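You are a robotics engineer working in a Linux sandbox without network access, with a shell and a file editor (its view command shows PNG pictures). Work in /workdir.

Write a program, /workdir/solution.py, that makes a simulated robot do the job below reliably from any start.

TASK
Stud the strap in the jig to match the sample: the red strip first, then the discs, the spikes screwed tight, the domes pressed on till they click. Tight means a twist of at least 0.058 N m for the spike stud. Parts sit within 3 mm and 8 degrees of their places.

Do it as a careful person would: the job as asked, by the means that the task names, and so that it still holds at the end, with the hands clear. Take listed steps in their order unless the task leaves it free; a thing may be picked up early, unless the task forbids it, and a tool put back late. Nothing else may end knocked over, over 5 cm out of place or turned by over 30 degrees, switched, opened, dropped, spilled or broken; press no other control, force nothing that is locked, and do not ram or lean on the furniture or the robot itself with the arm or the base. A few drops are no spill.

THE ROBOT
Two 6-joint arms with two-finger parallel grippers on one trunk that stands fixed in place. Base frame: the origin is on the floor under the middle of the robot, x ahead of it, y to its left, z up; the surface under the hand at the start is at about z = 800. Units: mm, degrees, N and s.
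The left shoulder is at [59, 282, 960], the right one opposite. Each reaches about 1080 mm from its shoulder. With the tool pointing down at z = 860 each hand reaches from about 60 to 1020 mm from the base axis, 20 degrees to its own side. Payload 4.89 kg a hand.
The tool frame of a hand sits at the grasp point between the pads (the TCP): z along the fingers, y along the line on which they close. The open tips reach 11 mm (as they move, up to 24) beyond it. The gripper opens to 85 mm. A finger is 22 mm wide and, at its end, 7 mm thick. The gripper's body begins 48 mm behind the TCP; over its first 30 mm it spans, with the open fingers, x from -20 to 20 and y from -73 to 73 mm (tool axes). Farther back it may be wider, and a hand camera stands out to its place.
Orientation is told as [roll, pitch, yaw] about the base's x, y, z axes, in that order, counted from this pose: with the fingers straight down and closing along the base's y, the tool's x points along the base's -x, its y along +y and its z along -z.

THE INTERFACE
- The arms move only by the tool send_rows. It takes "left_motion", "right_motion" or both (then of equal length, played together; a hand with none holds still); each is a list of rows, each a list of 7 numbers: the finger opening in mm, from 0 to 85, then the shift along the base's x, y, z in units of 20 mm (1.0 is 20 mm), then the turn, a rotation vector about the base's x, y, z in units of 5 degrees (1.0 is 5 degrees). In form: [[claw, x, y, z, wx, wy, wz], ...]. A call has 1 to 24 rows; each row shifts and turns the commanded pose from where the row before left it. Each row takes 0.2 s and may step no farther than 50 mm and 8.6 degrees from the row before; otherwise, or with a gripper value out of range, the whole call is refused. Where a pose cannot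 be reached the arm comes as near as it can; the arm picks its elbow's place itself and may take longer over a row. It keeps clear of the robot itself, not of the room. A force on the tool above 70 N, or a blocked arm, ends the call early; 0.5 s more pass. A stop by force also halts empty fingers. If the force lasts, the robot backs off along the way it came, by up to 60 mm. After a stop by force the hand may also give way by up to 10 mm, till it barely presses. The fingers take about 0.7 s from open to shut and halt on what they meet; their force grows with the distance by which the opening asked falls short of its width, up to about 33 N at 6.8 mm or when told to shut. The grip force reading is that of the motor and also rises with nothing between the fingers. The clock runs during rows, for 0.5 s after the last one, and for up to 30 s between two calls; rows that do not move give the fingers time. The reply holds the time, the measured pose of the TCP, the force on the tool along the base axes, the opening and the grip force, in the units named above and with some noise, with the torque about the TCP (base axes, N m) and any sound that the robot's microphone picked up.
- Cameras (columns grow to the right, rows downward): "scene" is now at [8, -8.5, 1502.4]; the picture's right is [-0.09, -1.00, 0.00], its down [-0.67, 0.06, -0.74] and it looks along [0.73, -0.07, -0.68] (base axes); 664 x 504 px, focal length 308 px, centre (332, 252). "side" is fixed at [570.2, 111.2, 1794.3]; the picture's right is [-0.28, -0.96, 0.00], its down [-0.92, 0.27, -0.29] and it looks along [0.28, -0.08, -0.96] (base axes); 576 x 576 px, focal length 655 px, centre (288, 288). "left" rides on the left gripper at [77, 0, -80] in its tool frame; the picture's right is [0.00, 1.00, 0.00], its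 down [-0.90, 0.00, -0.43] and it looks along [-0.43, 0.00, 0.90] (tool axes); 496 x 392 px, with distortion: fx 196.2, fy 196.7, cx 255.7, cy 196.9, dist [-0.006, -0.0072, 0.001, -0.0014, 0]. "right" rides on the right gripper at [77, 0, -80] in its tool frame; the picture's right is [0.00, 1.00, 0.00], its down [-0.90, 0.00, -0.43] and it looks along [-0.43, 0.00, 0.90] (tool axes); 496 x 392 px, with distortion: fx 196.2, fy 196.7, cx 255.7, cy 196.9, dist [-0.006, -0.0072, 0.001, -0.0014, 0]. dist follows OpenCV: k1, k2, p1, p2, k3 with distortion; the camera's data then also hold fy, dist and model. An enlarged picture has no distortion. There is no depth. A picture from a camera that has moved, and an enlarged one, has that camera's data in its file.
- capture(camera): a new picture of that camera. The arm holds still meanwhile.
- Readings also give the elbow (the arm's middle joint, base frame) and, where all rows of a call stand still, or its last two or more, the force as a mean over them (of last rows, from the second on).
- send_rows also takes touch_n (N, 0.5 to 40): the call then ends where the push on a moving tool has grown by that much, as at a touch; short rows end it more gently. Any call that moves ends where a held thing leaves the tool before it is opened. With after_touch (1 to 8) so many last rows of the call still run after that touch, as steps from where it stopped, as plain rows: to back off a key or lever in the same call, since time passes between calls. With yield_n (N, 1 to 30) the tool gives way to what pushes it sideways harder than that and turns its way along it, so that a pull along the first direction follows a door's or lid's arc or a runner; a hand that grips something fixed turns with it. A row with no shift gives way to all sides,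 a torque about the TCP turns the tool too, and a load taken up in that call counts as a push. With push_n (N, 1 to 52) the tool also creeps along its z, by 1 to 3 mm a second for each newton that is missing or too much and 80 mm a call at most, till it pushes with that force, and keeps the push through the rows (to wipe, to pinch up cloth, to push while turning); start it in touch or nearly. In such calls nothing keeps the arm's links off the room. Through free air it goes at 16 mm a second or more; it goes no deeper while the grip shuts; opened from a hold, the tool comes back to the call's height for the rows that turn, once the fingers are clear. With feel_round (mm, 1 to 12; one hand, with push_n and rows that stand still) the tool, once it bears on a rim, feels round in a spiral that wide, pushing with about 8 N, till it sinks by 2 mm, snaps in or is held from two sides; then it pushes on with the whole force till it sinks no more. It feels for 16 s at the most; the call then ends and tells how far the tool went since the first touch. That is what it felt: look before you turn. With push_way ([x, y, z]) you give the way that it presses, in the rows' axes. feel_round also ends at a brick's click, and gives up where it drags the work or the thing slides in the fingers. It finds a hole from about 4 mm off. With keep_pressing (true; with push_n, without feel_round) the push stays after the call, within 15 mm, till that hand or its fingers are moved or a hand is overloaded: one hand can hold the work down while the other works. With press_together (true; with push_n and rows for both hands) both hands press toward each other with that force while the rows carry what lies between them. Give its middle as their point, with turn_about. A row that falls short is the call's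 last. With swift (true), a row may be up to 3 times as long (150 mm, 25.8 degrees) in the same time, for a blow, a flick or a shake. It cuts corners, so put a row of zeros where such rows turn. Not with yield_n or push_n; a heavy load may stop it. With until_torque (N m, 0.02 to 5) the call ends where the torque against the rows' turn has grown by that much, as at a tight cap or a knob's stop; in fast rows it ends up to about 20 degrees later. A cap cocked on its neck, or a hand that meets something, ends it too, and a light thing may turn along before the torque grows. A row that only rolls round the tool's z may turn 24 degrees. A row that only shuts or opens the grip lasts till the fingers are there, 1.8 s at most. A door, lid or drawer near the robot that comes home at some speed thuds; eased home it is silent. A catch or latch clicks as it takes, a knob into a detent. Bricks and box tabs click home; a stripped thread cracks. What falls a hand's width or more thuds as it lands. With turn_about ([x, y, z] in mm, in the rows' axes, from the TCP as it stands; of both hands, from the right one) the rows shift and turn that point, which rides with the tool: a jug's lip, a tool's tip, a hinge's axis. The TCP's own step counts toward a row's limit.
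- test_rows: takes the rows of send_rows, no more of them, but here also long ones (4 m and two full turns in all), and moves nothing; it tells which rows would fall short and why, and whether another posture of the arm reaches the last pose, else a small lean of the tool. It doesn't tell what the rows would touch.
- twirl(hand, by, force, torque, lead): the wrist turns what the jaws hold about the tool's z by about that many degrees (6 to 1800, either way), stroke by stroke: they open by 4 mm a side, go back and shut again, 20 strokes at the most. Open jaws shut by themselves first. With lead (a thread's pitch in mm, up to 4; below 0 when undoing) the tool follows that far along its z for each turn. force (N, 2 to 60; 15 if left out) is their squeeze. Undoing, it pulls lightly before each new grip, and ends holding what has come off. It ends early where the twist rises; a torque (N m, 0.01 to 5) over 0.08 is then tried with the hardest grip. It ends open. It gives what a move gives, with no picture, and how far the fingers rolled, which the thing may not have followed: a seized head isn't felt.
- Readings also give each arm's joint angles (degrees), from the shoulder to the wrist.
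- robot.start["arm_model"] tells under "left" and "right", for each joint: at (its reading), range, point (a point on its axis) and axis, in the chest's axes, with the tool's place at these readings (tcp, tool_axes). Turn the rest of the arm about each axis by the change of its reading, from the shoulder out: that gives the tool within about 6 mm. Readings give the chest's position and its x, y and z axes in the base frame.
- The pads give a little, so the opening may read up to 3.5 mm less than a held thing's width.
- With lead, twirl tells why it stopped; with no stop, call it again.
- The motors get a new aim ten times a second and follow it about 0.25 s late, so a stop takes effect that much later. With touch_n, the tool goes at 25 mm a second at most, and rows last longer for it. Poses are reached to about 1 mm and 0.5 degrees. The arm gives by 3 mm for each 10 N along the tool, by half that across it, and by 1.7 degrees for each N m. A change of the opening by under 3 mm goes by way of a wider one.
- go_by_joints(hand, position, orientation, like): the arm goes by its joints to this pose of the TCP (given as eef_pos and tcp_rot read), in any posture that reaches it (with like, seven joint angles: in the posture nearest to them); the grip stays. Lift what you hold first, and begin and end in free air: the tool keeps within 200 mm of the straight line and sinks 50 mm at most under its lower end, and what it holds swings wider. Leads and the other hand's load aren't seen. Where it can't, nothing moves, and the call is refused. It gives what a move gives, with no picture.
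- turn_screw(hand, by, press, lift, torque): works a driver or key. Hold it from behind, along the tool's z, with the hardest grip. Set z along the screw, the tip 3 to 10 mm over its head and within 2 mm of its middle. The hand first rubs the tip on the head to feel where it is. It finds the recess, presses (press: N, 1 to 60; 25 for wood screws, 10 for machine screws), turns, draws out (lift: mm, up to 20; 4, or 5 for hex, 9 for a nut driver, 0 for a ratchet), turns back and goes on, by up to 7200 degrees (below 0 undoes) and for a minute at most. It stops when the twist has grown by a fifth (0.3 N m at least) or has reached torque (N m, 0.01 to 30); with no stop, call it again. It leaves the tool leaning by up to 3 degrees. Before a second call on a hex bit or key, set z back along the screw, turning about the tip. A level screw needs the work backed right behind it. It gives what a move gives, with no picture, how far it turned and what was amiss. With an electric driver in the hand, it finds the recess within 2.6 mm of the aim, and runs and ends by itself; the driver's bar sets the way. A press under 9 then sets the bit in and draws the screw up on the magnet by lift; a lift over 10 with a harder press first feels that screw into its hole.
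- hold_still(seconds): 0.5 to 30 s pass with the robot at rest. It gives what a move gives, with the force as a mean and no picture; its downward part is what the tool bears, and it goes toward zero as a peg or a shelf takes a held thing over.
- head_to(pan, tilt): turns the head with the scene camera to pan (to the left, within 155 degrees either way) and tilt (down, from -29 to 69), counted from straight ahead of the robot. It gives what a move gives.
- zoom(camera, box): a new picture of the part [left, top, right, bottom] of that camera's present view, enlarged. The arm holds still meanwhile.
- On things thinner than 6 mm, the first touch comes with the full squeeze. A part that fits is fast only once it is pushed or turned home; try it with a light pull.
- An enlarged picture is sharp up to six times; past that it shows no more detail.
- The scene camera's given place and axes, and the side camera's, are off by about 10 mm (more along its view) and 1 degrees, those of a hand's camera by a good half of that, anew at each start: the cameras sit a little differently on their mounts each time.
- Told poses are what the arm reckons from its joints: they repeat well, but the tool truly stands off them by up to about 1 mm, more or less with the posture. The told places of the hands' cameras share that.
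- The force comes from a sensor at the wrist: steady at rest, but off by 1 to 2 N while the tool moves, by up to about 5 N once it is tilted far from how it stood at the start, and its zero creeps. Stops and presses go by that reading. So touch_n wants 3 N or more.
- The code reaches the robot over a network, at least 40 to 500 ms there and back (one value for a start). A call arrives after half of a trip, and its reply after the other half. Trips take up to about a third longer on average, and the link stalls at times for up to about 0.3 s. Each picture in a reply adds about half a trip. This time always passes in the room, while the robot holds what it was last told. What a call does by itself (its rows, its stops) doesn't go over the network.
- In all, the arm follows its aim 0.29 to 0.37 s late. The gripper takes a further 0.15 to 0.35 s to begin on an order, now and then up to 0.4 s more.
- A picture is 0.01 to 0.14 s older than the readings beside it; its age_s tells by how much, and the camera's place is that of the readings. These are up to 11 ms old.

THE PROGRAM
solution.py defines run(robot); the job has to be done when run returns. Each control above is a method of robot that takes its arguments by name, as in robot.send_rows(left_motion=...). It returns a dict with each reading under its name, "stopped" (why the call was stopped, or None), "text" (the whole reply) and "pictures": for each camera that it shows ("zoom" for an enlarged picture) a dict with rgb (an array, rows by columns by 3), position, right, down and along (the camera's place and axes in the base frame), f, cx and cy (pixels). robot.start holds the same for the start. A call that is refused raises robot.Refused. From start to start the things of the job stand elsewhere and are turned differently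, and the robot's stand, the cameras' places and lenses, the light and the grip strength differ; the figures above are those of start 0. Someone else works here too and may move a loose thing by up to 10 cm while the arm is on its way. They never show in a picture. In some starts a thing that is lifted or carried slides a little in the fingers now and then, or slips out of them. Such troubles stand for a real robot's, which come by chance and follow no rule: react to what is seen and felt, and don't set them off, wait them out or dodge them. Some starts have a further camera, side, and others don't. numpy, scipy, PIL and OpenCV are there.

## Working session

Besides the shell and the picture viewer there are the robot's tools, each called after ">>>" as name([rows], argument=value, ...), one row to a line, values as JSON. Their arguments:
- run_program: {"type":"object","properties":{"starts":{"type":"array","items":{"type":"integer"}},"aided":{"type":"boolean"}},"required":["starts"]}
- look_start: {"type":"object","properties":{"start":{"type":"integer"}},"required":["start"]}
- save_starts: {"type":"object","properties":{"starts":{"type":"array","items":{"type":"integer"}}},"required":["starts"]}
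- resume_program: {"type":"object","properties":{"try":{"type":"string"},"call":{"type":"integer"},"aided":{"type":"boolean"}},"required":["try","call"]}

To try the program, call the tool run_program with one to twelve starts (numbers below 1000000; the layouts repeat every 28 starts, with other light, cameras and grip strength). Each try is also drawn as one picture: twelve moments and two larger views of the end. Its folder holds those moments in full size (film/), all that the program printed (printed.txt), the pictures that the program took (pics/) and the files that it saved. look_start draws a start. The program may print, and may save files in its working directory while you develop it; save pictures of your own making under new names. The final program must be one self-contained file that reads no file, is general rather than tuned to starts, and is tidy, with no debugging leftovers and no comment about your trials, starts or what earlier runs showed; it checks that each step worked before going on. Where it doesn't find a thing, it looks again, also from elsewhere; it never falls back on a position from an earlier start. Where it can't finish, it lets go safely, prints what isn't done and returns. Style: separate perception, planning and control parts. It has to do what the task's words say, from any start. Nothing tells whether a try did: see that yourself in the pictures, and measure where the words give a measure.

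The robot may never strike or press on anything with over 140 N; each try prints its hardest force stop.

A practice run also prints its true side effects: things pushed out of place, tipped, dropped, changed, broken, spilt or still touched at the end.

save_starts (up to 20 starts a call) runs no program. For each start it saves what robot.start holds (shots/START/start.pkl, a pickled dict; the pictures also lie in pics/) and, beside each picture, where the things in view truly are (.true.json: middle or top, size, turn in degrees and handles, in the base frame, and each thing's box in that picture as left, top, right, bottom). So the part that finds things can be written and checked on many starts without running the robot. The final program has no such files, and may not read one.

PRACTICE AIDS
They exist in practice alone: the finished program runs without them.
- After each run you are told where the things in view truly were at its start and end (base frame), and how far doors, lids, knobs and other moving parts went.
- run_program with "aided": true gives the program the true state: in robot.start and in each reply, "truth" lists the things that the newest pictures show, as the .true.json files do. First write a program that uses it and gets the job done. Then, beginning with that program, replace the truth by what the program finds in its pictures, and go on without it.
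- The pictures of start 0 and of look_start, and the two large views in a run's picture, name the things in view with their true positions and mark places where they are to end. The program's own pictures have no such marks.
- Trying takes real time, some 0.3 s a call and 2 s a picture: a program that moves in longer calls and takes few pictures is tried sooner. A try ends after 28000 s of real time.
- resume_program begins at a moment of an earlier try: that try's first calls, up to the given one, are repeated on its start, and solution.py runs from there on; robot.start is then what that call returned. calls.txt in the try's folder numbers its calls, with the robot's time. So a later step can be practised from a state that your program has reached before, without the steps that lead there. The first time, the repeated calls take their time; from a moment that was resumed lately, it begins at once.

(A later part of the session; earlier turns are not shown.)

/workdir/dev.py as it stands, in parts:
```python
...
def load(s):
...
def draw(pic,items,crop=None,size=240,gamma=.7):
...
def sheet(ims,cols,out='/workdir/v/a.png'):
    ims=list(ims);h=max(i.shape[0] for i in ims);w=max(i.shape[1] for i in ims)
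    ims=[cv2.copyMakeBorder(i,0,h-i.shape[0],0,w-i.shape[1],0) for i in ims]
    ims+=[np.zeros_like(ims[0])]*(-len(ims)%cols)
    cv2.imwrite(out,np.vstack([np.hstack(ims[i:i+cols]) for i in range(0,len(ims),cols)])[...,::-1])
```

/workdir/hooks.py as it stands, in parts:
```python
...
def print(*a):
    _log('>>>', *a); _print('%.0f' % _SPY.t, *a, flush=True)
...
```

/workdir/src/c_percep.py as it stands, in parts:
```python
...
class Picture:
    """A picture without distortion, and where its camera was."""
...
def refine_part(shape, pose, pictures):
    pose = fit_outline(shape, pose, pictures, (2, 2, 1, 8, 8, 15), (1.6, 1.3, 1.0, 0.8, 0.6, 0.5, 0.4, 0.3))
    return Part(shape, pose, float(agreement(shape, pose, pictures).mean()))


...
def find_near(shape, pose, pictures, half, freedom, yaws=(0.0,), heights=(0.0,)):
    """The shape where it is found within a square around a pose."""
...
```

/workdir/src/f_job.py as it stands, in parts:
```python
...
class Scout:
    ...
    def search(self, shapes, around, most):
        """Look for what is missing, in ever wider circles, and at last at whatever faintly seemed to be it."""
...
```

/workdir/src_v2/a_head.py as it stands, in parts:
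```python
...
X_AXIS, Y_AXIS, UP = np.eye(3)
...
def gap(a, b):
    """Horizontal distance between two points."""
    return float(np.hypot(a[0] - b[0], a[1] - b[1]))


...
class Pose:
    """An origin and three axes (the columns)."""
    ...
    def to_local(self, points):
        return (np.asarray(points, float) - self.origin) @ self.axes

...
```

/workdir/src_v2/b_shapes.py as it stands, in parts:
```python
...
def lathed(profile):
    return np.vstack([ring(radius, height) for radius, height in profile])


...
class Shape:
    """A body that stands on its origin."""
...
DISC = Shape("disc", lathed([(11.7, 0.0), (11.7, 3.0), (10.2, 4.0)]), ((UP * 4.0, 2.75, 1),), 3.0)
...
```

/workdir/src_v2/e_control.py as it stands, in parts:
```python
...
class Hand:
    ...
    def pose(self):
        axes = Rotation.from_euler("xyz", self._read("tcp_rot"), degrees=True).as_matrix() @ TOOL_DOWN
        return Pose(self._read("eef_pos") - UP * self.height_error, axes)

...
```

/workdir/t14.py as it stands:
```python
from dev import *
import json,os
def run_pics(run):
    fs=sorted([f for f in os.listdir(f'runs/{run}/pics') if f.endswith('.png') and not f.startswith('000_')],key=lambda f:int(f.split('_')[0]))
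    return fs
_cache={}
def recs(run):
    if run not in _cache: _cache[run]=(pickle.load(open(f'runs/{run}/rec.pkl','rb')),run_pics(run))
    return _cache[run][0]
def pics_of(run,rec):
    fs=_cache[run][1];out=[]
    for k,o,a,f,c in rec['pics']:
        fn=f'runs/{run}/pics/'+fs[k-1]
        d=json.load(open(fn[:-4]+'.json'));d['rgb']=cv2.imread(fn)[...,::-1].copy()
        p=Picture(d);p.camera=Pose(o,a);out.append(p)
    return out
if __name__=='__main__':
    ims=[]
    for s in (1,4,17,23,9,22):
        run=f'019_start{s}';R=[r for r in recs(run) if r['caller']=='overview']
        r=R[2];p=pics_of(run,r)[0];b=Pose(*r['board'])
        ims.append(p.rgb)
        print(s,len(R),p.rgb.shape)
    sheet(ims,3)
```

View /workdir/v/a.png

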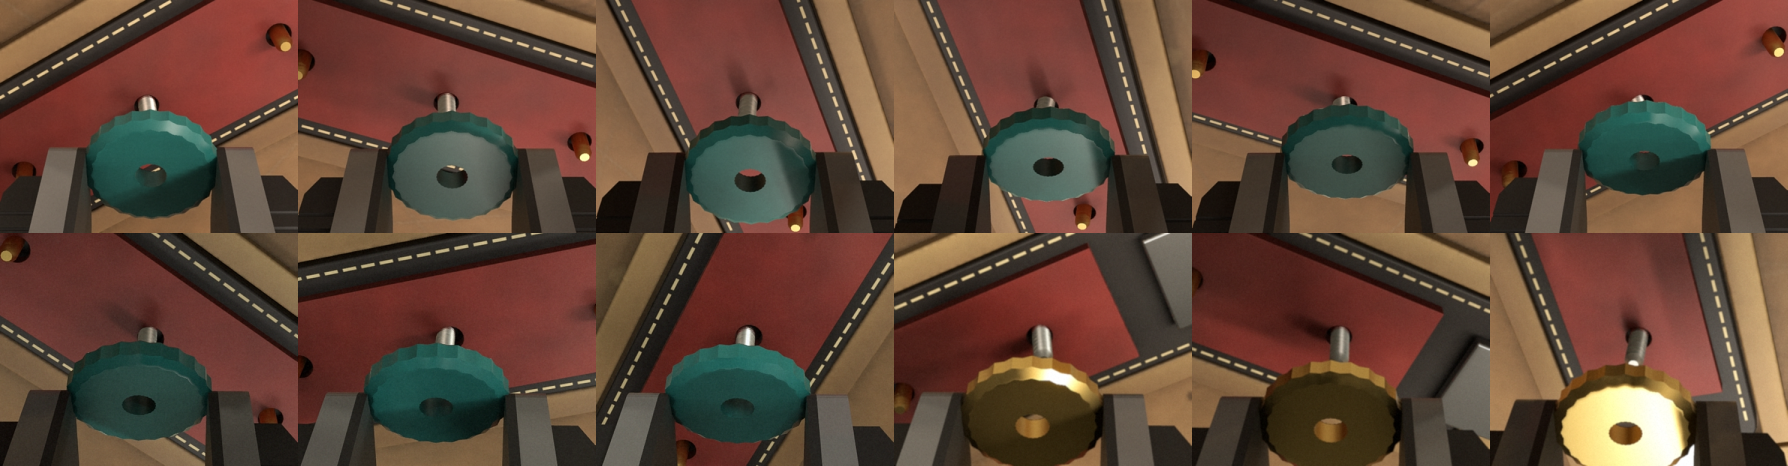

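```bash
cd /workdir; for s in 2 3; do echo "== $s"; awk '/left the tool/{f=1} f' runs/019_start$s/log.txt | grep -v "  strap\|close .* -> None" | sed 's/the force on the tool changed.*got/TOUCH/' | cut -c1-175 | head -16; done;  echo; awk '/left the tool/{f=1} f' runs/019_start6/log.txt | cut -c1-175 | head -9; awk '/left the tool/{f++} f==2' runs/019_start6/log.txt | cut -c1-175 | head -9;  awk '/left the tool/{f++} f==1' runs/019_start11/log.txt | cut -c1-175 | head -9; awk '/left the tool/{f++} f==2' runs/019_start11/log.txt | cut -c1-175 | head -9; cat > t15.py <<'E'
from t14 import *
ims=[]
for run in ('019_start2','019_start3'):
    R=recs(run);seen=set()
    for i,r in enumerate(R):
        b=Pose(*r['board'])
        for t in r['truth']:
            if 'concho' in t['name'] and t.get('tilt',0)>8 and r['caller']=='look_closely' and gap(t['centre'],r['targets'][0])<8:
                key=tuple(np.round(np.array(t['centre'])/4))
                if key not in seen:
                    seen.add(key);print(run,i,b.to_local(t['centre']).round(1),t['tilt'],t['name'])
                    ims+=[cv2.resize(p.rgb,None,fx=.6,fy=.6,interpolation=cv2.INTER_AREA) for p in pics_of(run,r)]
if ims: sheet(ims[:18],6)
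E
python3 t15.py
```

```text
== 2
[1024|1670|c859]       ! stopped in row 4 (left hand): the held thing left the tool; the commanded pose is now the measured one 
[1024|1670|c859] >>> setback: the hand was stopped while it looked
[1027|1673|c861] search ['disc'] [29. 60.  2.] 13
[1142|1863|c960] >>> setback: there is no disc that a hand can get at
[1142|1863|c960] search ['disc'] [29. 60.  2.] 17
[1297|2055|c1085] >>> setback: there is no disc that a hand can get at
[1297|2055|c1085] search ['disc'] [29. 60.  2.] 21
[1486|2260|c1236] >>> setback: there is no disc that a hand can get at
[1486|2260|c1236] search ['disc'] [29. 60.  2.] 25
[1722|2560|c1424] >>> setback: there is no disc that a hand can get at
[1722|2560|c1424] search ['disc'] [29. 60.  2.] 29
[1971|2874|c1624] >>> setback: there is no disc that a hand can get at
[1971|2874|c1624] search ['disc'] [29. 60.  2.] 33
[2213|3265|c1818] >>> setback: there is no disc that a hand can get at
[2213|3265|c1818] search ['disc'] [29. 60.  2.] 37
[2460|3662|c2018] >>> setback: there is no disc that a hand can get at
== 3
[ 836|1262|c700]       ! stopped in row 4 (left hand): the held thing left the tool; the commanded pose is now the measured one 
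[ 836|1262|c700] >>> setback: the hand was stopped while it looked
[ 839|1265|c702] search ['disc'] [-29.  60.   2.] 17
[ 876|1318|c738]   close left guess disc 0.50 t23 [-25.   1.] -> disc teal 0.20 at [-24.6  -0.2  11.3] tilt 7 err [ 0.6 -0.7 -4.1] true tilt 21
[1005|1494|c834] >>> setback: a disc is no longer where it was
[1005|1494|c834] search ['disc'] [-25.  -0.  11.] 21
[1016|1513|c846]   close left guess disc 0.36 t19 [-24.   0.] -> disc teal 0.20 at [-24.6  -0.4  10.8] tilt 9 err [ 0.8 -0.6 -4.6] true tilt 21
[1204|1805|c990]   close left guess disc 0.20 t9 [-25.  -0.] -> disc teal 0.20 at [-24.7  -0.1  10.8] tilt 7 err [ 0.5 -0.7 -4.6] true tilt 21
[1204|1806|c990] take left disc lean -0 head -120 x -0.1 hold 2.8
[1213|1818|c993] >>> setback: the fingers met something above the disc
[1215|1824|c995] search ['disc'] [-25.  -0.  11.] 25
[1450|2089|c1177] >>> setback: a disc is no longer where it was
[1450|2089|c1177] search ['disc'] [-25.  -0.  11.] 29
[1461|2102|c1189]   close left guess disc 0.36 t23 [-24.   1.] -> disc teal 0.21 at [-24.6   0.5  11.5] tilt 8 err [-0.1 -1.6 -3.9] true tilt 21
[1708|2398|c1382] >>> setback: a disc is no longer where it was
[1708|2398|c1382] search ['disc'] [-25.   1.  12.] 33

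[2717|5415|c1808]       ! stopped in row 16 (left hand): the held thing left the tool; the commanded pose is now the measured one 
[2717|5415|c1808] >>> setback: the left hand was stopped on its way
[2720|5418|c1810] search ['spike', 'dome'] [-68.  -0.  17.] 25
[2733|5437|c1822]   close left guess dome 0.48 t2 [-120.   58.] -> dome 0.50 at [-120.4   58.9    7. ] tilt 0 err [-0.3  1.2 -1.3] true tilt 0
[2740|5446|c1828]   close left guess dome 1.00 t0 [-45.  61.] -> dome 0.46 at [-44.7  60.3   6.9] tilt 1 err [ 0.2  0.5 -1.3] true tilt 0
[2740|5446|c1828] take left dome lean -0 head -30 x 0.1 hold 1.9
[2748|5453|c1833]   load 0.38 d [ 0.18 -0.03  0.01] [ 0.1 -0.7 -0. ] true (array([-0. , -1.1,  1.3]), 0, -103.0) g14.0/28 F[-0.4 -0.1  0.5]
[2750|5456|c1834]   taken g14.0/28 F[-0.5  0.2 -0.6] [ 0.26  0.   25.88]
[2757|5468|c1840]    locate_post 0.36 [ 0.2   0.04 -0.24]
[3869|7729|c2566]       ! stopped in row 8 (left hand): the held thing left the tool; the commanded pose is now the measured one 
[3869|7729|c2566] >>> setback: the left hand was stopped on its way
[3871|7731|c2568] search ['spike', 'dome'] [-45.  60.   7.] 37
[3884|7753|c2580]   close left guess dome 0.43 t1 [-57.  62.] -> dome 0.46 at [-56.5  62.1   6.9] tilt 0 err [-0.   0.5 -1.4] true tilt 0
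[3890|7762|c2586]   close left guess dome 0.46 t0 [-57.  62.] -> dome 0.49 at [-56.5  62.4   6.9] tilt 1 err [ 0.2  0.5 -1.3] true tilt 0
[3890|7762|c2586] take left dome lean -0 head 105 x -0.0 hold 1.9
[3901|7773|c2593]   load 0.42 d [ 0.32  0.62 -0.  ] [ 0.1  0.8 -0. ] true (array([-0.7, -0.7,  1.4]), 0, -29.0) g14.0/28 F[-0.8 -0.7 -0.2]
[3903|7776|c2594]   taken g14.0/28 F[-0.6 -0.9 -0.4] [-0.11  0.   26.47]
[3909|7789|c2600]    locate_post 0.39 [ 0.12 -0.04 -0.59]
[2376|3509|c1908]       ! stopped in row 1 (left hand): the held thing left the tool; the commanded pose is now the measured one 
[2376|3509|c1908] >>> setback: the fingers did not close on the disc
[2385|3527|c1916]   close left guess disc 0.43 t1 [30. 59.] -> disc teal 0.45 at [40.3 57.5  2.1] tilt 1 err [-0.2  0.  -0.4] true tilt 0
[2385|3527|c1916] take left disc lean 15 head -39 x 9.1 hold 1.4
[2394|3545|c1921] >>> setback: the fingers did not close on the disc
[2404|3567|c1930]   close left guess disc 0.45 t1 [40. 58.] -> disc teal 0.44 at [40.9 59.4  2.2] tilt 1 err [-0.2 -0.6 -0.3] true tilt 0
[2404|3567|c1930] take left disc lean 15 head -39 x 9.0 hold 1.5
[2411|3579|c1934] >>> setback: the fingers did not close on the disc
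[2421|3602|c1943]   close left guess disc 0.44 t1 [41. 59.] -> disc teal 0.44 at [32.1 66.1  2.2] tilt 1 err [-0.5 -0.7 -0.3] true tilt 0
[2883|4474|c2332]       ! stopped in row 1 (left hand): the held thing left the tool; the commanded pose is now the measured one 
[2883|4474|c2332] >>> setback: the fingers did not close on the disc
[2893|4494|c2341]   close left guess disc 0.38 t1 [-51.  66.] -> None
[2893|4494|c2341] >>> setback: a disc is no longer where it was
[2893|4494|c2341] search ['disc'] [-51.  66.   2.] 41
[2903|4508|c2353]   close left guess disc 0.44 t3 [-71.  85.] -> disc teal 0.30 at [-70.7  85.    2.5] tilt 2 err [ 0.  -0.6 -0. ] true tilt 0
[2908|4516|c2359]   close left guess disc 0.30 t2 [-71.  85.] -> disc teal 0.37 at [-70.9  85.2   2.3] tilt 1 err [ 0.3 -0.4 -0.2] true tilt 0
[2908|4516|c2359] take left disc lean 20 head -63 x 9.3 hold 1.4
[2915|4532|c2364]   load 0.17 d [ 1.14 -0.    0.02] [-0.6  3.5  0.2] true (array([ 0.4,  0.4, -0.6]), 0, -106.0) g23.1/45 F[-0.6  0.2  2. ]
019_start2 126 [-27.2  -3.7  14.4] 30 teal concho disc
019_start3 104 [-24.    0.4  15.4] 21 teal concho disc
019_start3 1752 [-27.1   6.6  15.4] 20 teal concho disc
```

View /workdir/v/a.png

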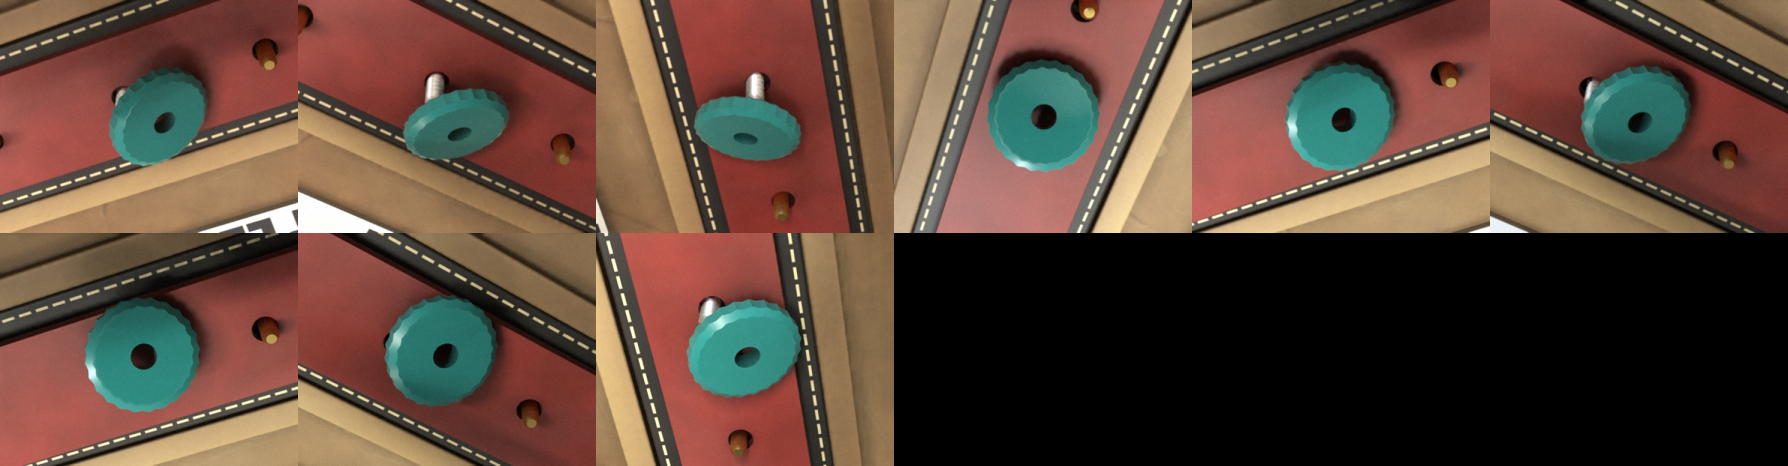

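```bash
cd /workdir; grep -E "cal |felt" runs/019_start*/log.txt | cut -c10-170 | grep -v "  seen" | awk '{print $1,$(NF-6),$(NF-5),$(NF-4),$(NF-3),$(NF-2),$(NF-1),$NF}' | head -30; python3 - <<'E'
import re,glob,numpy as np
for s in (2,3,5,6,9,11,22,25):
    d={}
    for l in open(f'/workdir/runs/019_start{s}/log.txt'):
        m=re.search(r'close (\w+) .* err \[([^\]]*)\]',l)
        if m and float(l.split('-> ')[1].split(' at')[0].split()[-1])>0.33: d.setdefault((m[1],l.split('-> ')[1].split()[0]),[]).append([float(x) for x in m[2].split()])
    print(s,{k:np.median(v,0).round(1).tolist() for k,v in d.items() if k[1]!='strip'})
E
```

```text
start1/log.txt:[ -0.62] board [884.9 -90.1 808.17] herr 0.00
start1/log.txt:[ -0.56] board [884.9 -90.1 808.17] herr 0.70
start11/log.txt:[ board [885.01 60.37 808.5 ] herr 0.00
start11/log.txt:[ board [885.01 60.37 808.5 ] herr 0.25
start17/log.txt:[ ] board [564.34 39.34 808.75] herr 0.00
start17/log.txt:[ -0.13] board [564.34 39.34 808.75] herr -0.12
start2/log.txt:[ -0.62] board [564.41 39.26 808.57] herr 0.00
start2/log.txt:[ -0.26] board [564.41 39.26 808.57] herr 0.28
start22/log.txt:[ 0.48] board [835.75 9.66 809.51] herr 0.00
start22/log.txt:[ -0.65] board [835.75 9.66 809.51] herr -0.66
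start23/log.txt:[ 0.57] board [614.54 89.13 808.55] herr 0.00
start23/log.txt:[ -0.28] board [614.54 89.13 808.55] herr 0.32
start25/log.txt:[ -0.58] board [835.05 9.06 808.25] herr 0.00
start25/log.txt:[ -0.38] board [835.05 9.06 808.25] herr 1.60
start3/log.txt:[ 0.02] board [613.94 89.29 808.57] herr 0.00
start3/log.txt:[ -0.01] board [613.94 89.29 808.57] herr 0.26
start4/log.txt:[ board [ 835.27 -140.9 808.43] herr 0.00
start4/log.txt:[ board [ 835.27 -140.9 808.43] herr 0.31
start5/log.txt:[ 0.13] board [615.54 90.38 808.35] herr 0.00
start5/log.txt:[ -0.19] board [615.54 90.38 808.35] herr 0.26
start6/log.txt:[ 0.11] board [834.87 60. 807.75] herr 0.00
start6/log.txt:[ -0.02] board [834.87 60. 807.75] herr 1.98
start9/log.txt:[ -0.37] board [834.81 -39.88 809.15] herr 0.00
start9/log.txt:[ 0.08] board [834.81 -39.88 809.15] herr -0.98
2 {('left', 'disc'): [-0.8, -0.6, -0.2], ('right', 'spike'): [-0.8, 0.3, -0.2], ('right', 'dome'): [-0.9, 0.2, -0.3], ('right', 'disc'): [-1.1, 0.5, -0.4]}
3 {('left', 'disc'): [-1.0, -0.8, -0.0], ('right', 'dome'): [0.5, 0.3, -0.5], ('right', 'spike'): [-0.2, 0.2, -0.3], ('right', 'disc'): [-0.0, 0.2, -0.3]}
5 {('left', 'disc'): [0.3, 0.3, -0.1], ('right', 'spike'): [0.1, -0.1, -0.4], ('right', 'dome'): [0.0, 0.0, -0.6], ('left', 'spike'): [1.0, 0.6, -0.6], ('left', 'dome'): [0.6, 0.2, -0.7]}
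6 {('right', 'disc'): [-0.4, 0.0, -0.4], ('left', 'dome'): [-0.2, 0.7, -1.3], ('left', 'spike'): [-0.3, 0.9, -1.2]}
9 {('right', 'disc'): [-0.3, -0.1, 1.1], ('left', 'dome'): [-0.3, -1.0, 0.2], ('left', 'spike'): [-0.4, -1.0, 0.2], ('right', 'spike'): [0.0, 0.5, 0.2], ('right', 'dome'): [0.3, 0.0, 0.1]}
11 {('right', 'disc'): [-0.2, 0.4, -0.2], ('left', 'spike'): [-0.3, -0.2, -0.4], ('left', 'dome'): [-0.3, -0.5, -0.5], ('left', 'disc'): [-0.3, -0.4, -0.3], ('right', 'spike'): [0.5, 0.0, -0.5], ('right', 'dome'): [-0.3, 0.0, -0.4]}
22 {('right', 'disc'): [0.4, -0.5, 0.7], ('left', 'spike'): [-0.1, 0.5, 0.6], ('left', 'dome'): [-0.1, 0.4, 0.6]}
25 {('right', 'disc'): [-0.1, -1.0, -0.6], ('left', 'spike'): [0.7, 0.0, -0.7], ('left', 'dome'): [0.7, -0.2, -0.8], ('right', 'spike'): [0.4, -1.2, -0.7]}
```

```bash
cd /workdir; python3 - <<'E'
import re
for s in (2,3,5,6,9,11,22,25):
    L=open(f'runs/019_start{s}/log.txt').read().split('\n');kind=None;out={}
    for i,l in enumerate(L):
        m=re.search(r'take \w+ (\w+)',l)
        if m: kind=m[1]
        if 'down at' in l:
            z=float(re.search(r'off \[([^\]]*)\]',l)[1].split()[2])
            res=next(x for x in L[i:] if '  fast' in x).split()[-1][0]
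            out.setdefault(kind,[]).append('%.1f%s%s'%(z,res,'s' if 'snap' in L[i-1] else ''))
    print(s);[print('   ',k,' '.join(v)) for k,v in out.items()]
E
cat runs/019_start*/log.txt | grep ' ! ' | sed 's/.*\(tool got\|measured one\|  ! \)//' | sort | uniq -c | sort -rn | head; grep -h "inspect" runs/019_start*/log.txt | awk '{for(i=1;i<=NF;i++) if($i=="inspect"){print $(i+1),$(i+2)}}' | sort | awk '{a[$1]=a[$1]" "$2} END{for(k in a) print k,a[k]}'
```

```text
2
    strip 12.0F 12.0F 11.7F 2.4T
    disc 2.8T 9.2F 1.1T 2.0T
3
    strip 2.2T 2.6T
    disc 2.9T 3.1T 4.2T 4.3F 4.5F 3.8F 3.9F 3.6F 3.8F 3.4F 3.3F 3.2F 3.1F
5
    strip 12.3F 12.5F 12.3F 2.5T
    disc 2.7T 2.7T 2.9T 2.5T
    spike 3.8T 4.1T 4.0T 4.2T
    dome 0.5Fs 0.1Fs 0.7Fs -0.4F 0.2Fs 0.6Fs 0.2Fs 0.3Fs 0.2Fs 0.3Fs 0.2F 0.8Fs 0.2Ts 0.5Fs 0.5Fs -0.2Fs 0.0Fs 0.1Fs -0.6F 0.4Fs 0.3Fs 5.4F 0.8Fs 0.6Fs -0.5Fs -0.5Fs 0.2Fs 0.1F -1.2Fs 1.5Fs 0.9Fs 0.7Ts 1.4T
6
    strip 12.3F 12.4F 12.4F 2.7T
    disc 3.5T 2.0T 2.7T 3.6T
    spike 4.0T 4.1T 4.1T 3.9T
    dome 0.6Fs 0.1Fs 1.2F 0.6Fs -0.9Fs 1.2F 0.4Fs 0.6Fs 0.7Ts 0.2Fs 0.2Fs 0.1Fs 2.0Fs 1.1Fs 0.9Fs 0.2Fs 0.0Fs 0.3Fs 0.5Fs 2.0Fs 0.3Fs -0.6Fs
9
    strip 11.5F 11.5F 11.5F 2.9T
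    disc 3.2T 3.3T 3.6T 2.4T
    spike 4.0T 4.2T 4.2T 3.9T
    dome 0.4Fs 0.4Ts 0.7Ts 0.1Fs 1.0F -0.3Fs 0.4Fs 0.2Ts
11
    strip 4.1T
    disc 3.4T 3.5T 3.3T 6.9F 2.6T 2.9T 2.2T 2.7T 3.0T
    spike 4.3T 4.2T 3.8T 4.1T
    dome 0.3Fs 0.5Fs 0.5Fs 1.9F 0.7Fs 1.0Fs 0.3Fs 0.2Fs 0.4Fs 0.1Fs -0.2Fs 0.0Fs 0.2Fs 1.1F 1.1F 0.4Fs 0.4Fs 0.5Ts 0.3Fs 0.3Fs 0.1Ts 0.2Fs 1.5F 1.4F 0.6Fs 0.6Fs 1.4T
22
    strip 4.1T
    disc 2.8T 2.9T 2.7T 3.8T
    spike 4.0T 4.1T 4.2T 4.2T
    dome 0.5Fs 0.6Fs 0.4Fs 0.4Fs 0.4Ts 0.4Fs 0.4Ts -0.0Fs 0.4Ts
25
    strip 4.0T
    disc 2.5T 1.6T 2.4T 2.1T
    spike 4.3T 4.5T 4.1T 4.1T
    dome 2.0F 0.7Fs 0.3Fs 0.3Fs 0.1Fs 0.4Fs 0.6Fs 0.4Fs 0.1Fs 0.5Fs 5.1F 0.4F 4.6F 0.4Fs 0.1F 0.6Fs 0.4Fs 0.6F 0.0Fs 0.1Fs 1.4F -0.2Fs 0.3Fs 0.4Fs 0.8F 0.4Fs 0.5F 0.3Fs 0.6F 1.4F 0.3Fs 0.1Fs 0.2F 0.2F
    130  snap
    117  pop
     12  
strip  0.31 0.34 0.39 0.43 0.43 0.43 0.45 0.46 0.46
spike  0.34 0.36 0.36 0.37 0.37 0.37 0.37 0.40 0.40 0.40 0.40 0.41 0.41 0.41 0.41 0.42 0.42 0.42 0.43 0.44 0.44 0.44 0.45 0.47
dome  0.37 0.40 0.43 0.43 0.43 0.44 0.45 0.46 0.47 0.48 0.48 0.48 0.49
disc  0.18 0.19 0.20 0.21 0.21 0.21 0.21 0.22 0.22 0.22 0.22 0.23 0.23 0.25 0.26 0.26 0.28 0.29 0.29 0.30 0.31 0.31 0.32 0.32 0.33 0.34 0.34 0.36 0.36 0.36 0.36 0.36 0.36 0.38
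```

```bash
cd /workdir; cp -r src src_v3; cat > t16.py <<'E'
from t14 import *
import collections
cases=[]
for s in (1,2,3,4,5,6,9,11,17,22,23,25):
    run=f'019_start{s}';R=recs(run);seen=collections.Counter()
    for i,r in enumerate(R):
        if r['caller'] not in('look_closely','inspect') or r['width']!=60: continue
        b=Pose(*r['board'])
        T=[t for t in r['truth'] if 'concho' in t['name'] and gap(t['centre'],r['targets'][0])<8]
        if len(T)!=1 or any('spike' in t['name'] and gap(t['centre'],r['targets'][0])<8 for t in r['truth']): continue
        t=T[0];key=(r['caller'],tuple(np.round(np.array(t['centre'])/4)))
        seen[key]+=1
        if seen[key]>(2 if t['tilt']>8 else 1): continue
        P=pics_of(run,r)
        cases.append(dict(s=s,i=i,caller=r['caller'],board=r['board'],t=t,target=r['targets'][0],pics=[(p.rgb,p.camera.origin,p.camera.axes,p.focal,p.centre) for p in P]))
    _c=__import__('t14')._cache;_c.pop(run)
pickle.dump(cases,open('data/discs.pkl','wb'));print(len(cases),collections.Counter(c['caller'] for c in cases))
E
python3 t16.py; cat > t17.py <<'E'
from dev import *
def mk(t):
    rgb,o,a,f,c=t
    return Picture(dict(rgb=rgb,f=f,cx=c[0]+.5,cy=c[1]+.5,right=a[:,0],down=a[:,1],along=a[:,2],position=o))
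C=pickle.load(open('data/discs.pkl','rb'))
if __name__=='__main__':
    ims=[]
    for c in [c for c in C if 'brass' in c['t']['name']][::5][:9]:
        P=[mk(t) for t in c['pics']];b=Pose(*c['board'])
        z=b.origin[2]+round(c['t']['centre'][2]-2-809)
        f=find_near(DISC,Pose(np.array([*c['t']['centre'][:2],z])),P,3,(2,2,.01,.01,.01,.01))
        ims+=[draw(P[0],[],(f.middle,18),260),draw(P[0],[(DISC,f.pose)],(f.middle,18),260)]
    sheet(ims,6)
E
python3 t17.py
```

```text
107 Counter({'look_closely': 78, 'inspect': 29})
```

View /workdir/v/a.png

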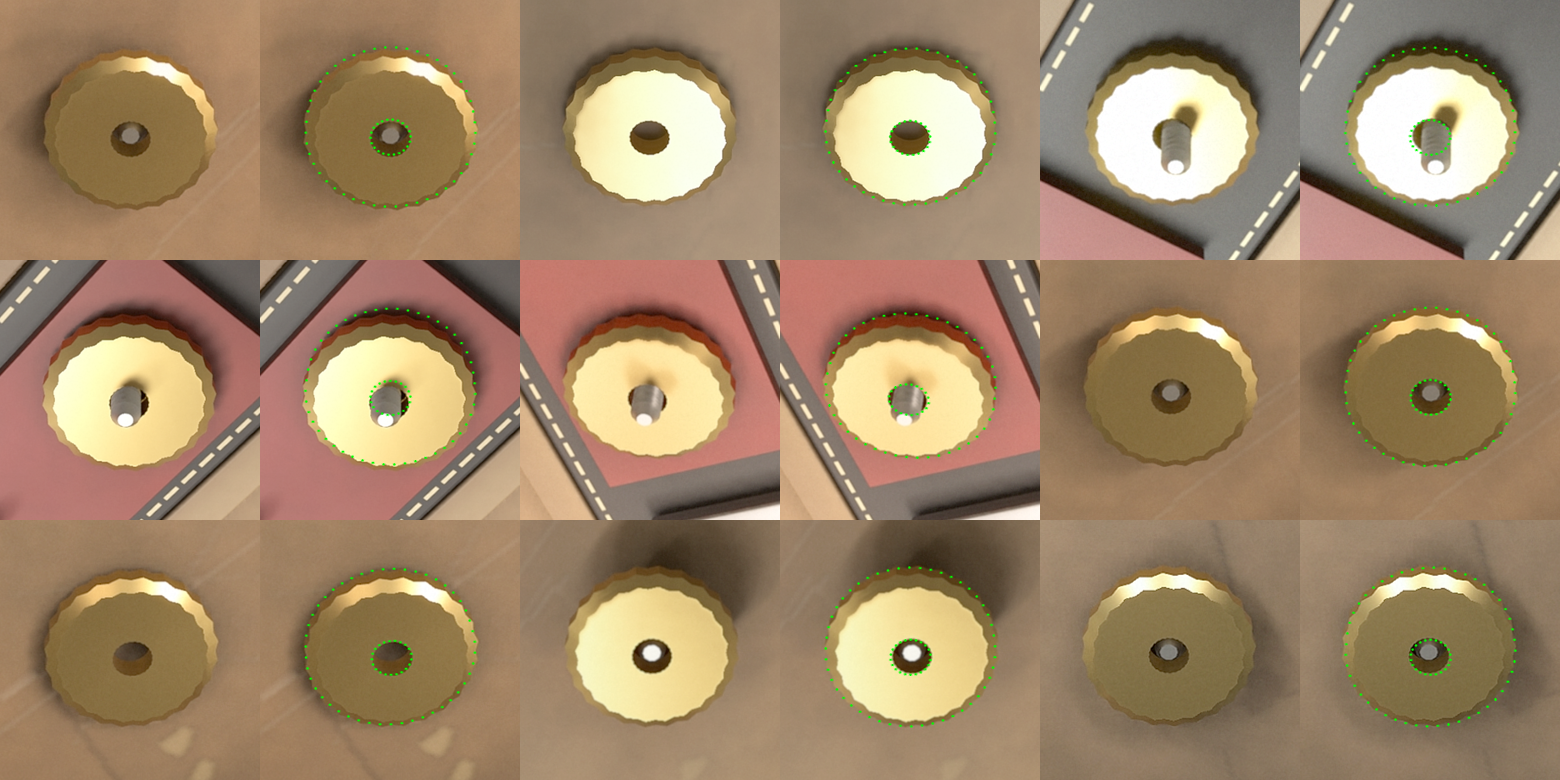

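```bash
cd /workdir; cat > t18.py <<'E'
from t17 import *
variants={'old':DISC,
 'rim':Shape("disc",lathed([(11.7,0),(11.7,2.6),(10.2,4)]),((UP*4,2.75,1),(UP*4,10.2,1)),3.0),
 'rim10':Shape("disc",lathed([(11.7,0),(11.7,2.6),(10.0,4)]),((UP*4,2.75,1),(UP*4,10.0,1)),3.0),
 'rim9.8':Shape("disc",lathed([(11.7,0),(11.7,2.6),(9.8,4)]),((UP*4,2.75,1),(UP*4,9.8,1)),3.0)}
res={k:[] for k in variants}
for c in C[::2]:
    if c['t']['tilt']>8: continue
    P=[mk(t) for t in c['pics']];b=Pose(*c['board'])
    z=b.origin[2]+round(c['t']['centre'][2]-2-809)
    for k,S in variants.items():
        f=find_near(S,Pose(np.array([*c['t']['centre'][:2],z])),P,3,(2,2,.01,.01,.01,.01))
        g=refine_part(S,f.pose,P)
        res[k].append(('brass' in c['t']['name'],c['caller']=='inspect',f.score,g.score,g.pose.tilt,g.pose.origin[2]-z,gap(f.middle,g.middle)))
for k,v in res.items():
    v=np.array(v,float)
    for br in (1,0):
        for ins in (0,1):
            w=v[(v[:,0]==br)&(v[:,1]==ins)]
            print(k,'brass' if br else 'teal','insp' if ins else 'look',len(w),'flat %.2f/%.2f free %.2f/%.2f tilt %.1f/%.1f dz %.1f shift %.1f/%.1f'%(w[:,2].mean(),w[:,2].min(),w[:,3].mean(),w[:,3].min(),w[:,4].mean(),w[:,4].max(),w[:,5].mean(),w[:,6].mean(),w[:,6].max()))
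E
python3 t18.py
```

```text
old brass look 13 flat 0.33/0.28 free 0.32/0.24 tilt 5.1/9.5 dz -0.1 shift 0.2/0.3
old brass insp 9 flat 0.22/0.13 free 0.22/0.17 tilt 7.2/11.3 dz 0.1 shift 0.3/0.8
old teal look 20 flat 0.39/0.30 free 0.40/0.31 tilt 1.1/5.4 dz -0.0 shift 0.1/0.4
old teal insp 8 flat 0.32/0.29 free 0.27/0.26 tilt 5.0/5.8 dz 0.4 shift 0.3/0.4
rim brass look 13 flat 0.31/0.28 free 0.36/0.29 tilt 2.3/3.2 dz -0.0 shift 0.1/0.3
rim brass insp 9 flat 0.28/0.24 free 0.33/0.27 tilt 2.2/3.5 dz -0.1 shift 0.1/0.2
rim teal look 20 flat 0.30/0.25 free 0.35/0.31 tilt 2.7/4.4 dz 0.0 shift 0.1/0.3
rim teal insp 8 flat 0.27/0.23 free 0.30/0.26 tilt 4.0/4.4 dz 0.2 shift 0.1/0.2
rim10 brass look 13 flat 0.21/0.19 free 0.29/0.26 tilt 4.2/5.4 dz 0.1 shift 0.1/0.2
rim10 brass insp 9 flat 0.20/0.16 free 0.28/0.25 tilt 4.2/5.4 dz 0.0 shift 0.1/0.2
rim10 teal look 20 flat 0.22/0.20 free 0.29/0.26 tilt 4.1/6.2 dz 0.2 shift 0.1/0.3
rim10 teal insp 8 flat 0.19/0.17 free 0.25/0.22 tilt 6.1/8.6 dz 0.5 shift 0.1/0.2
rim9.8 brass look 13 flat 0.15/0.14 free 0.23/0.21 tilt 6.7/8.0 dz 0.3 shift 0.2/0.3
rim9.8 brass insp 9 flat 0.15/0.11 free 0.22/0.20 tilt 6.6/8.1 dz 0.3 shift 0.3/0.6
rim9.8 teal look 20 flat 0.18/0.15 free 0.24/0.21 tilt 5.9/8.7 dz 0.4 shift 0.2/0.4
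rim9.8 teal insp 8 flat 0.15/0.11 free 0.21/0.18 tilt 8.3/10.8 dz 0.8 shift 0.2/0.3
```

```bash
cd /workdir; python3 - <<'E'
s=open('t18.py').read()
a=s.index('variants=');b=s.index('res={')
s=s[:a]+'''variants={'%.1f %.1f %.1f'%(r,R,h):Shape("disc",lathed([(R,0),(R,h),(r,4)]),((UP*4,2.75,1),(UP*4,r,1)),3.0) for r,R,h in ((10.3,11.7,2.6),(10.45,11.7,2.6),(10.6,11.7,2.6),(10.45,11.7,2.2),(10.45,11.8,2.4))}
'''+s[b:]
open('t18.py','w').write(s)
E
python3 t18.py
```

```text
10.3 11.7 2.6 brass look 13 flat 0.36/0.29 free 0.38/0.30 tilt 1.2/2.3 dz -0.1 shift 0.1/0.3
10.3 11.7 2.6 brass insp 9 flat 0.32/0.26 free 0.36/0.29 tilt 1.2/2.5 dz -0.2 shift 0.1/0.3
10.3 11.7 2.6 teal look 20 flat 0.34/0.27 free 0.37/0.31 tilt 2.1/3.8 dz 0.0 shift 0.1/0.3
10.3 11.7 2.6 teal insp 8 flat 0.30/0.25 free 0.32/0.28 tilt 3.5/4.4 dz 0.2 shift 0.1/0.2
10.4 11.7 2.6 brass look 13 flat 0.35/0.28 free 0.37/0.28 tilt 1.2/1.6 dz -0.1 shift 0.1/0.2
10.4 11.7 2.6 brass insp 9 flat 0.31/0.25 free 0.35/0.30 tilt 1.2/1.7 dz -0.3 shift 0.1/0.3
10.4 11.7 2.6 teal look 20 flat 0.33/0.26 free 0.35/0.29 tilt 1.8/3.1 dz 0.0 shift 0.1/0.3
10.4 11.7 2.6 teal insp 8 flat 0.29/0.27 free 0.32/0.28 tilt 2.8/4.3 dz 0.2 shift 0.1/0.3
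10.6 11.7 2.6 brass look 13 flat 0.27/0.24 free 0.33/0.26 tilt 2.8/3.2 dz -0.1 shift 0.1/0.2
10.6 11.7 2.6 brass insp 9 flat 0.24/0.20 free 0.30/0.26 tilt 2.7/3.1 dz -0.2 shift 0.2/0.3
10.6 11.7 2.6 teal look 20 flat 0.29/0.25 free 0.31/0.27 tilt 1.5/2.3 dz 0.2 shift 0.1/0.2
10.6 11.7 2.6 teal insp 8 flat 0.27/0.24 free 0.30/0.27 tilt 1.4/3.0 dz 0.4 shift 0.2/0.3
10.4 11.7 2.2 brass look 13 flat 0.34/0.27 free 0.38/0.28 tilt 1.3/2.4 dz -0.1 shift 0.1/0.3
10.4 11.7 2.2 brass insp 9 flat 0.31/0.25 free 0.35/0.29 tilt 1.6/2.6 dz -0.2 shift 0.2/0.3
10.4 11.7 2.2 teal look 20 flat 0.32/0.26 free 0.34/0.29 tilt 2.8/3.9 dz 0.1 shift 0.1/0.3
10.4 11.7 2.2 teal insp 8 flat 0.26/0.23 free 0.32/0.27 tilt 3.3/4.8 dz 0.4 shift 0.1/0.3
10.4 11.8 2.4 brass look 13 flat 0.35/0.28 free 0.37/0.29 tilt 1.2/1.7 dz -0.1 shift 0.1/0.2
10.4 11.8 2.4 brass insp 9 flat 0.31/0.25 free 0.35/0.30 tilt 1.2/1.6 dz -0.3 shift 0.1/0.4
10.4 11.8 2.4 teal look 20 flat 0.33/0.27 free 0.35/0.30 tilt 1.8/2.9 dz 0.1 shift 0.1/0.2
10.4 11.8 2.4 teal insp 8 flat 0.29/0.27 free 0.32/0.28 tilt 2.7/4.1 dz 0.2 shift 0.1/0.3
```

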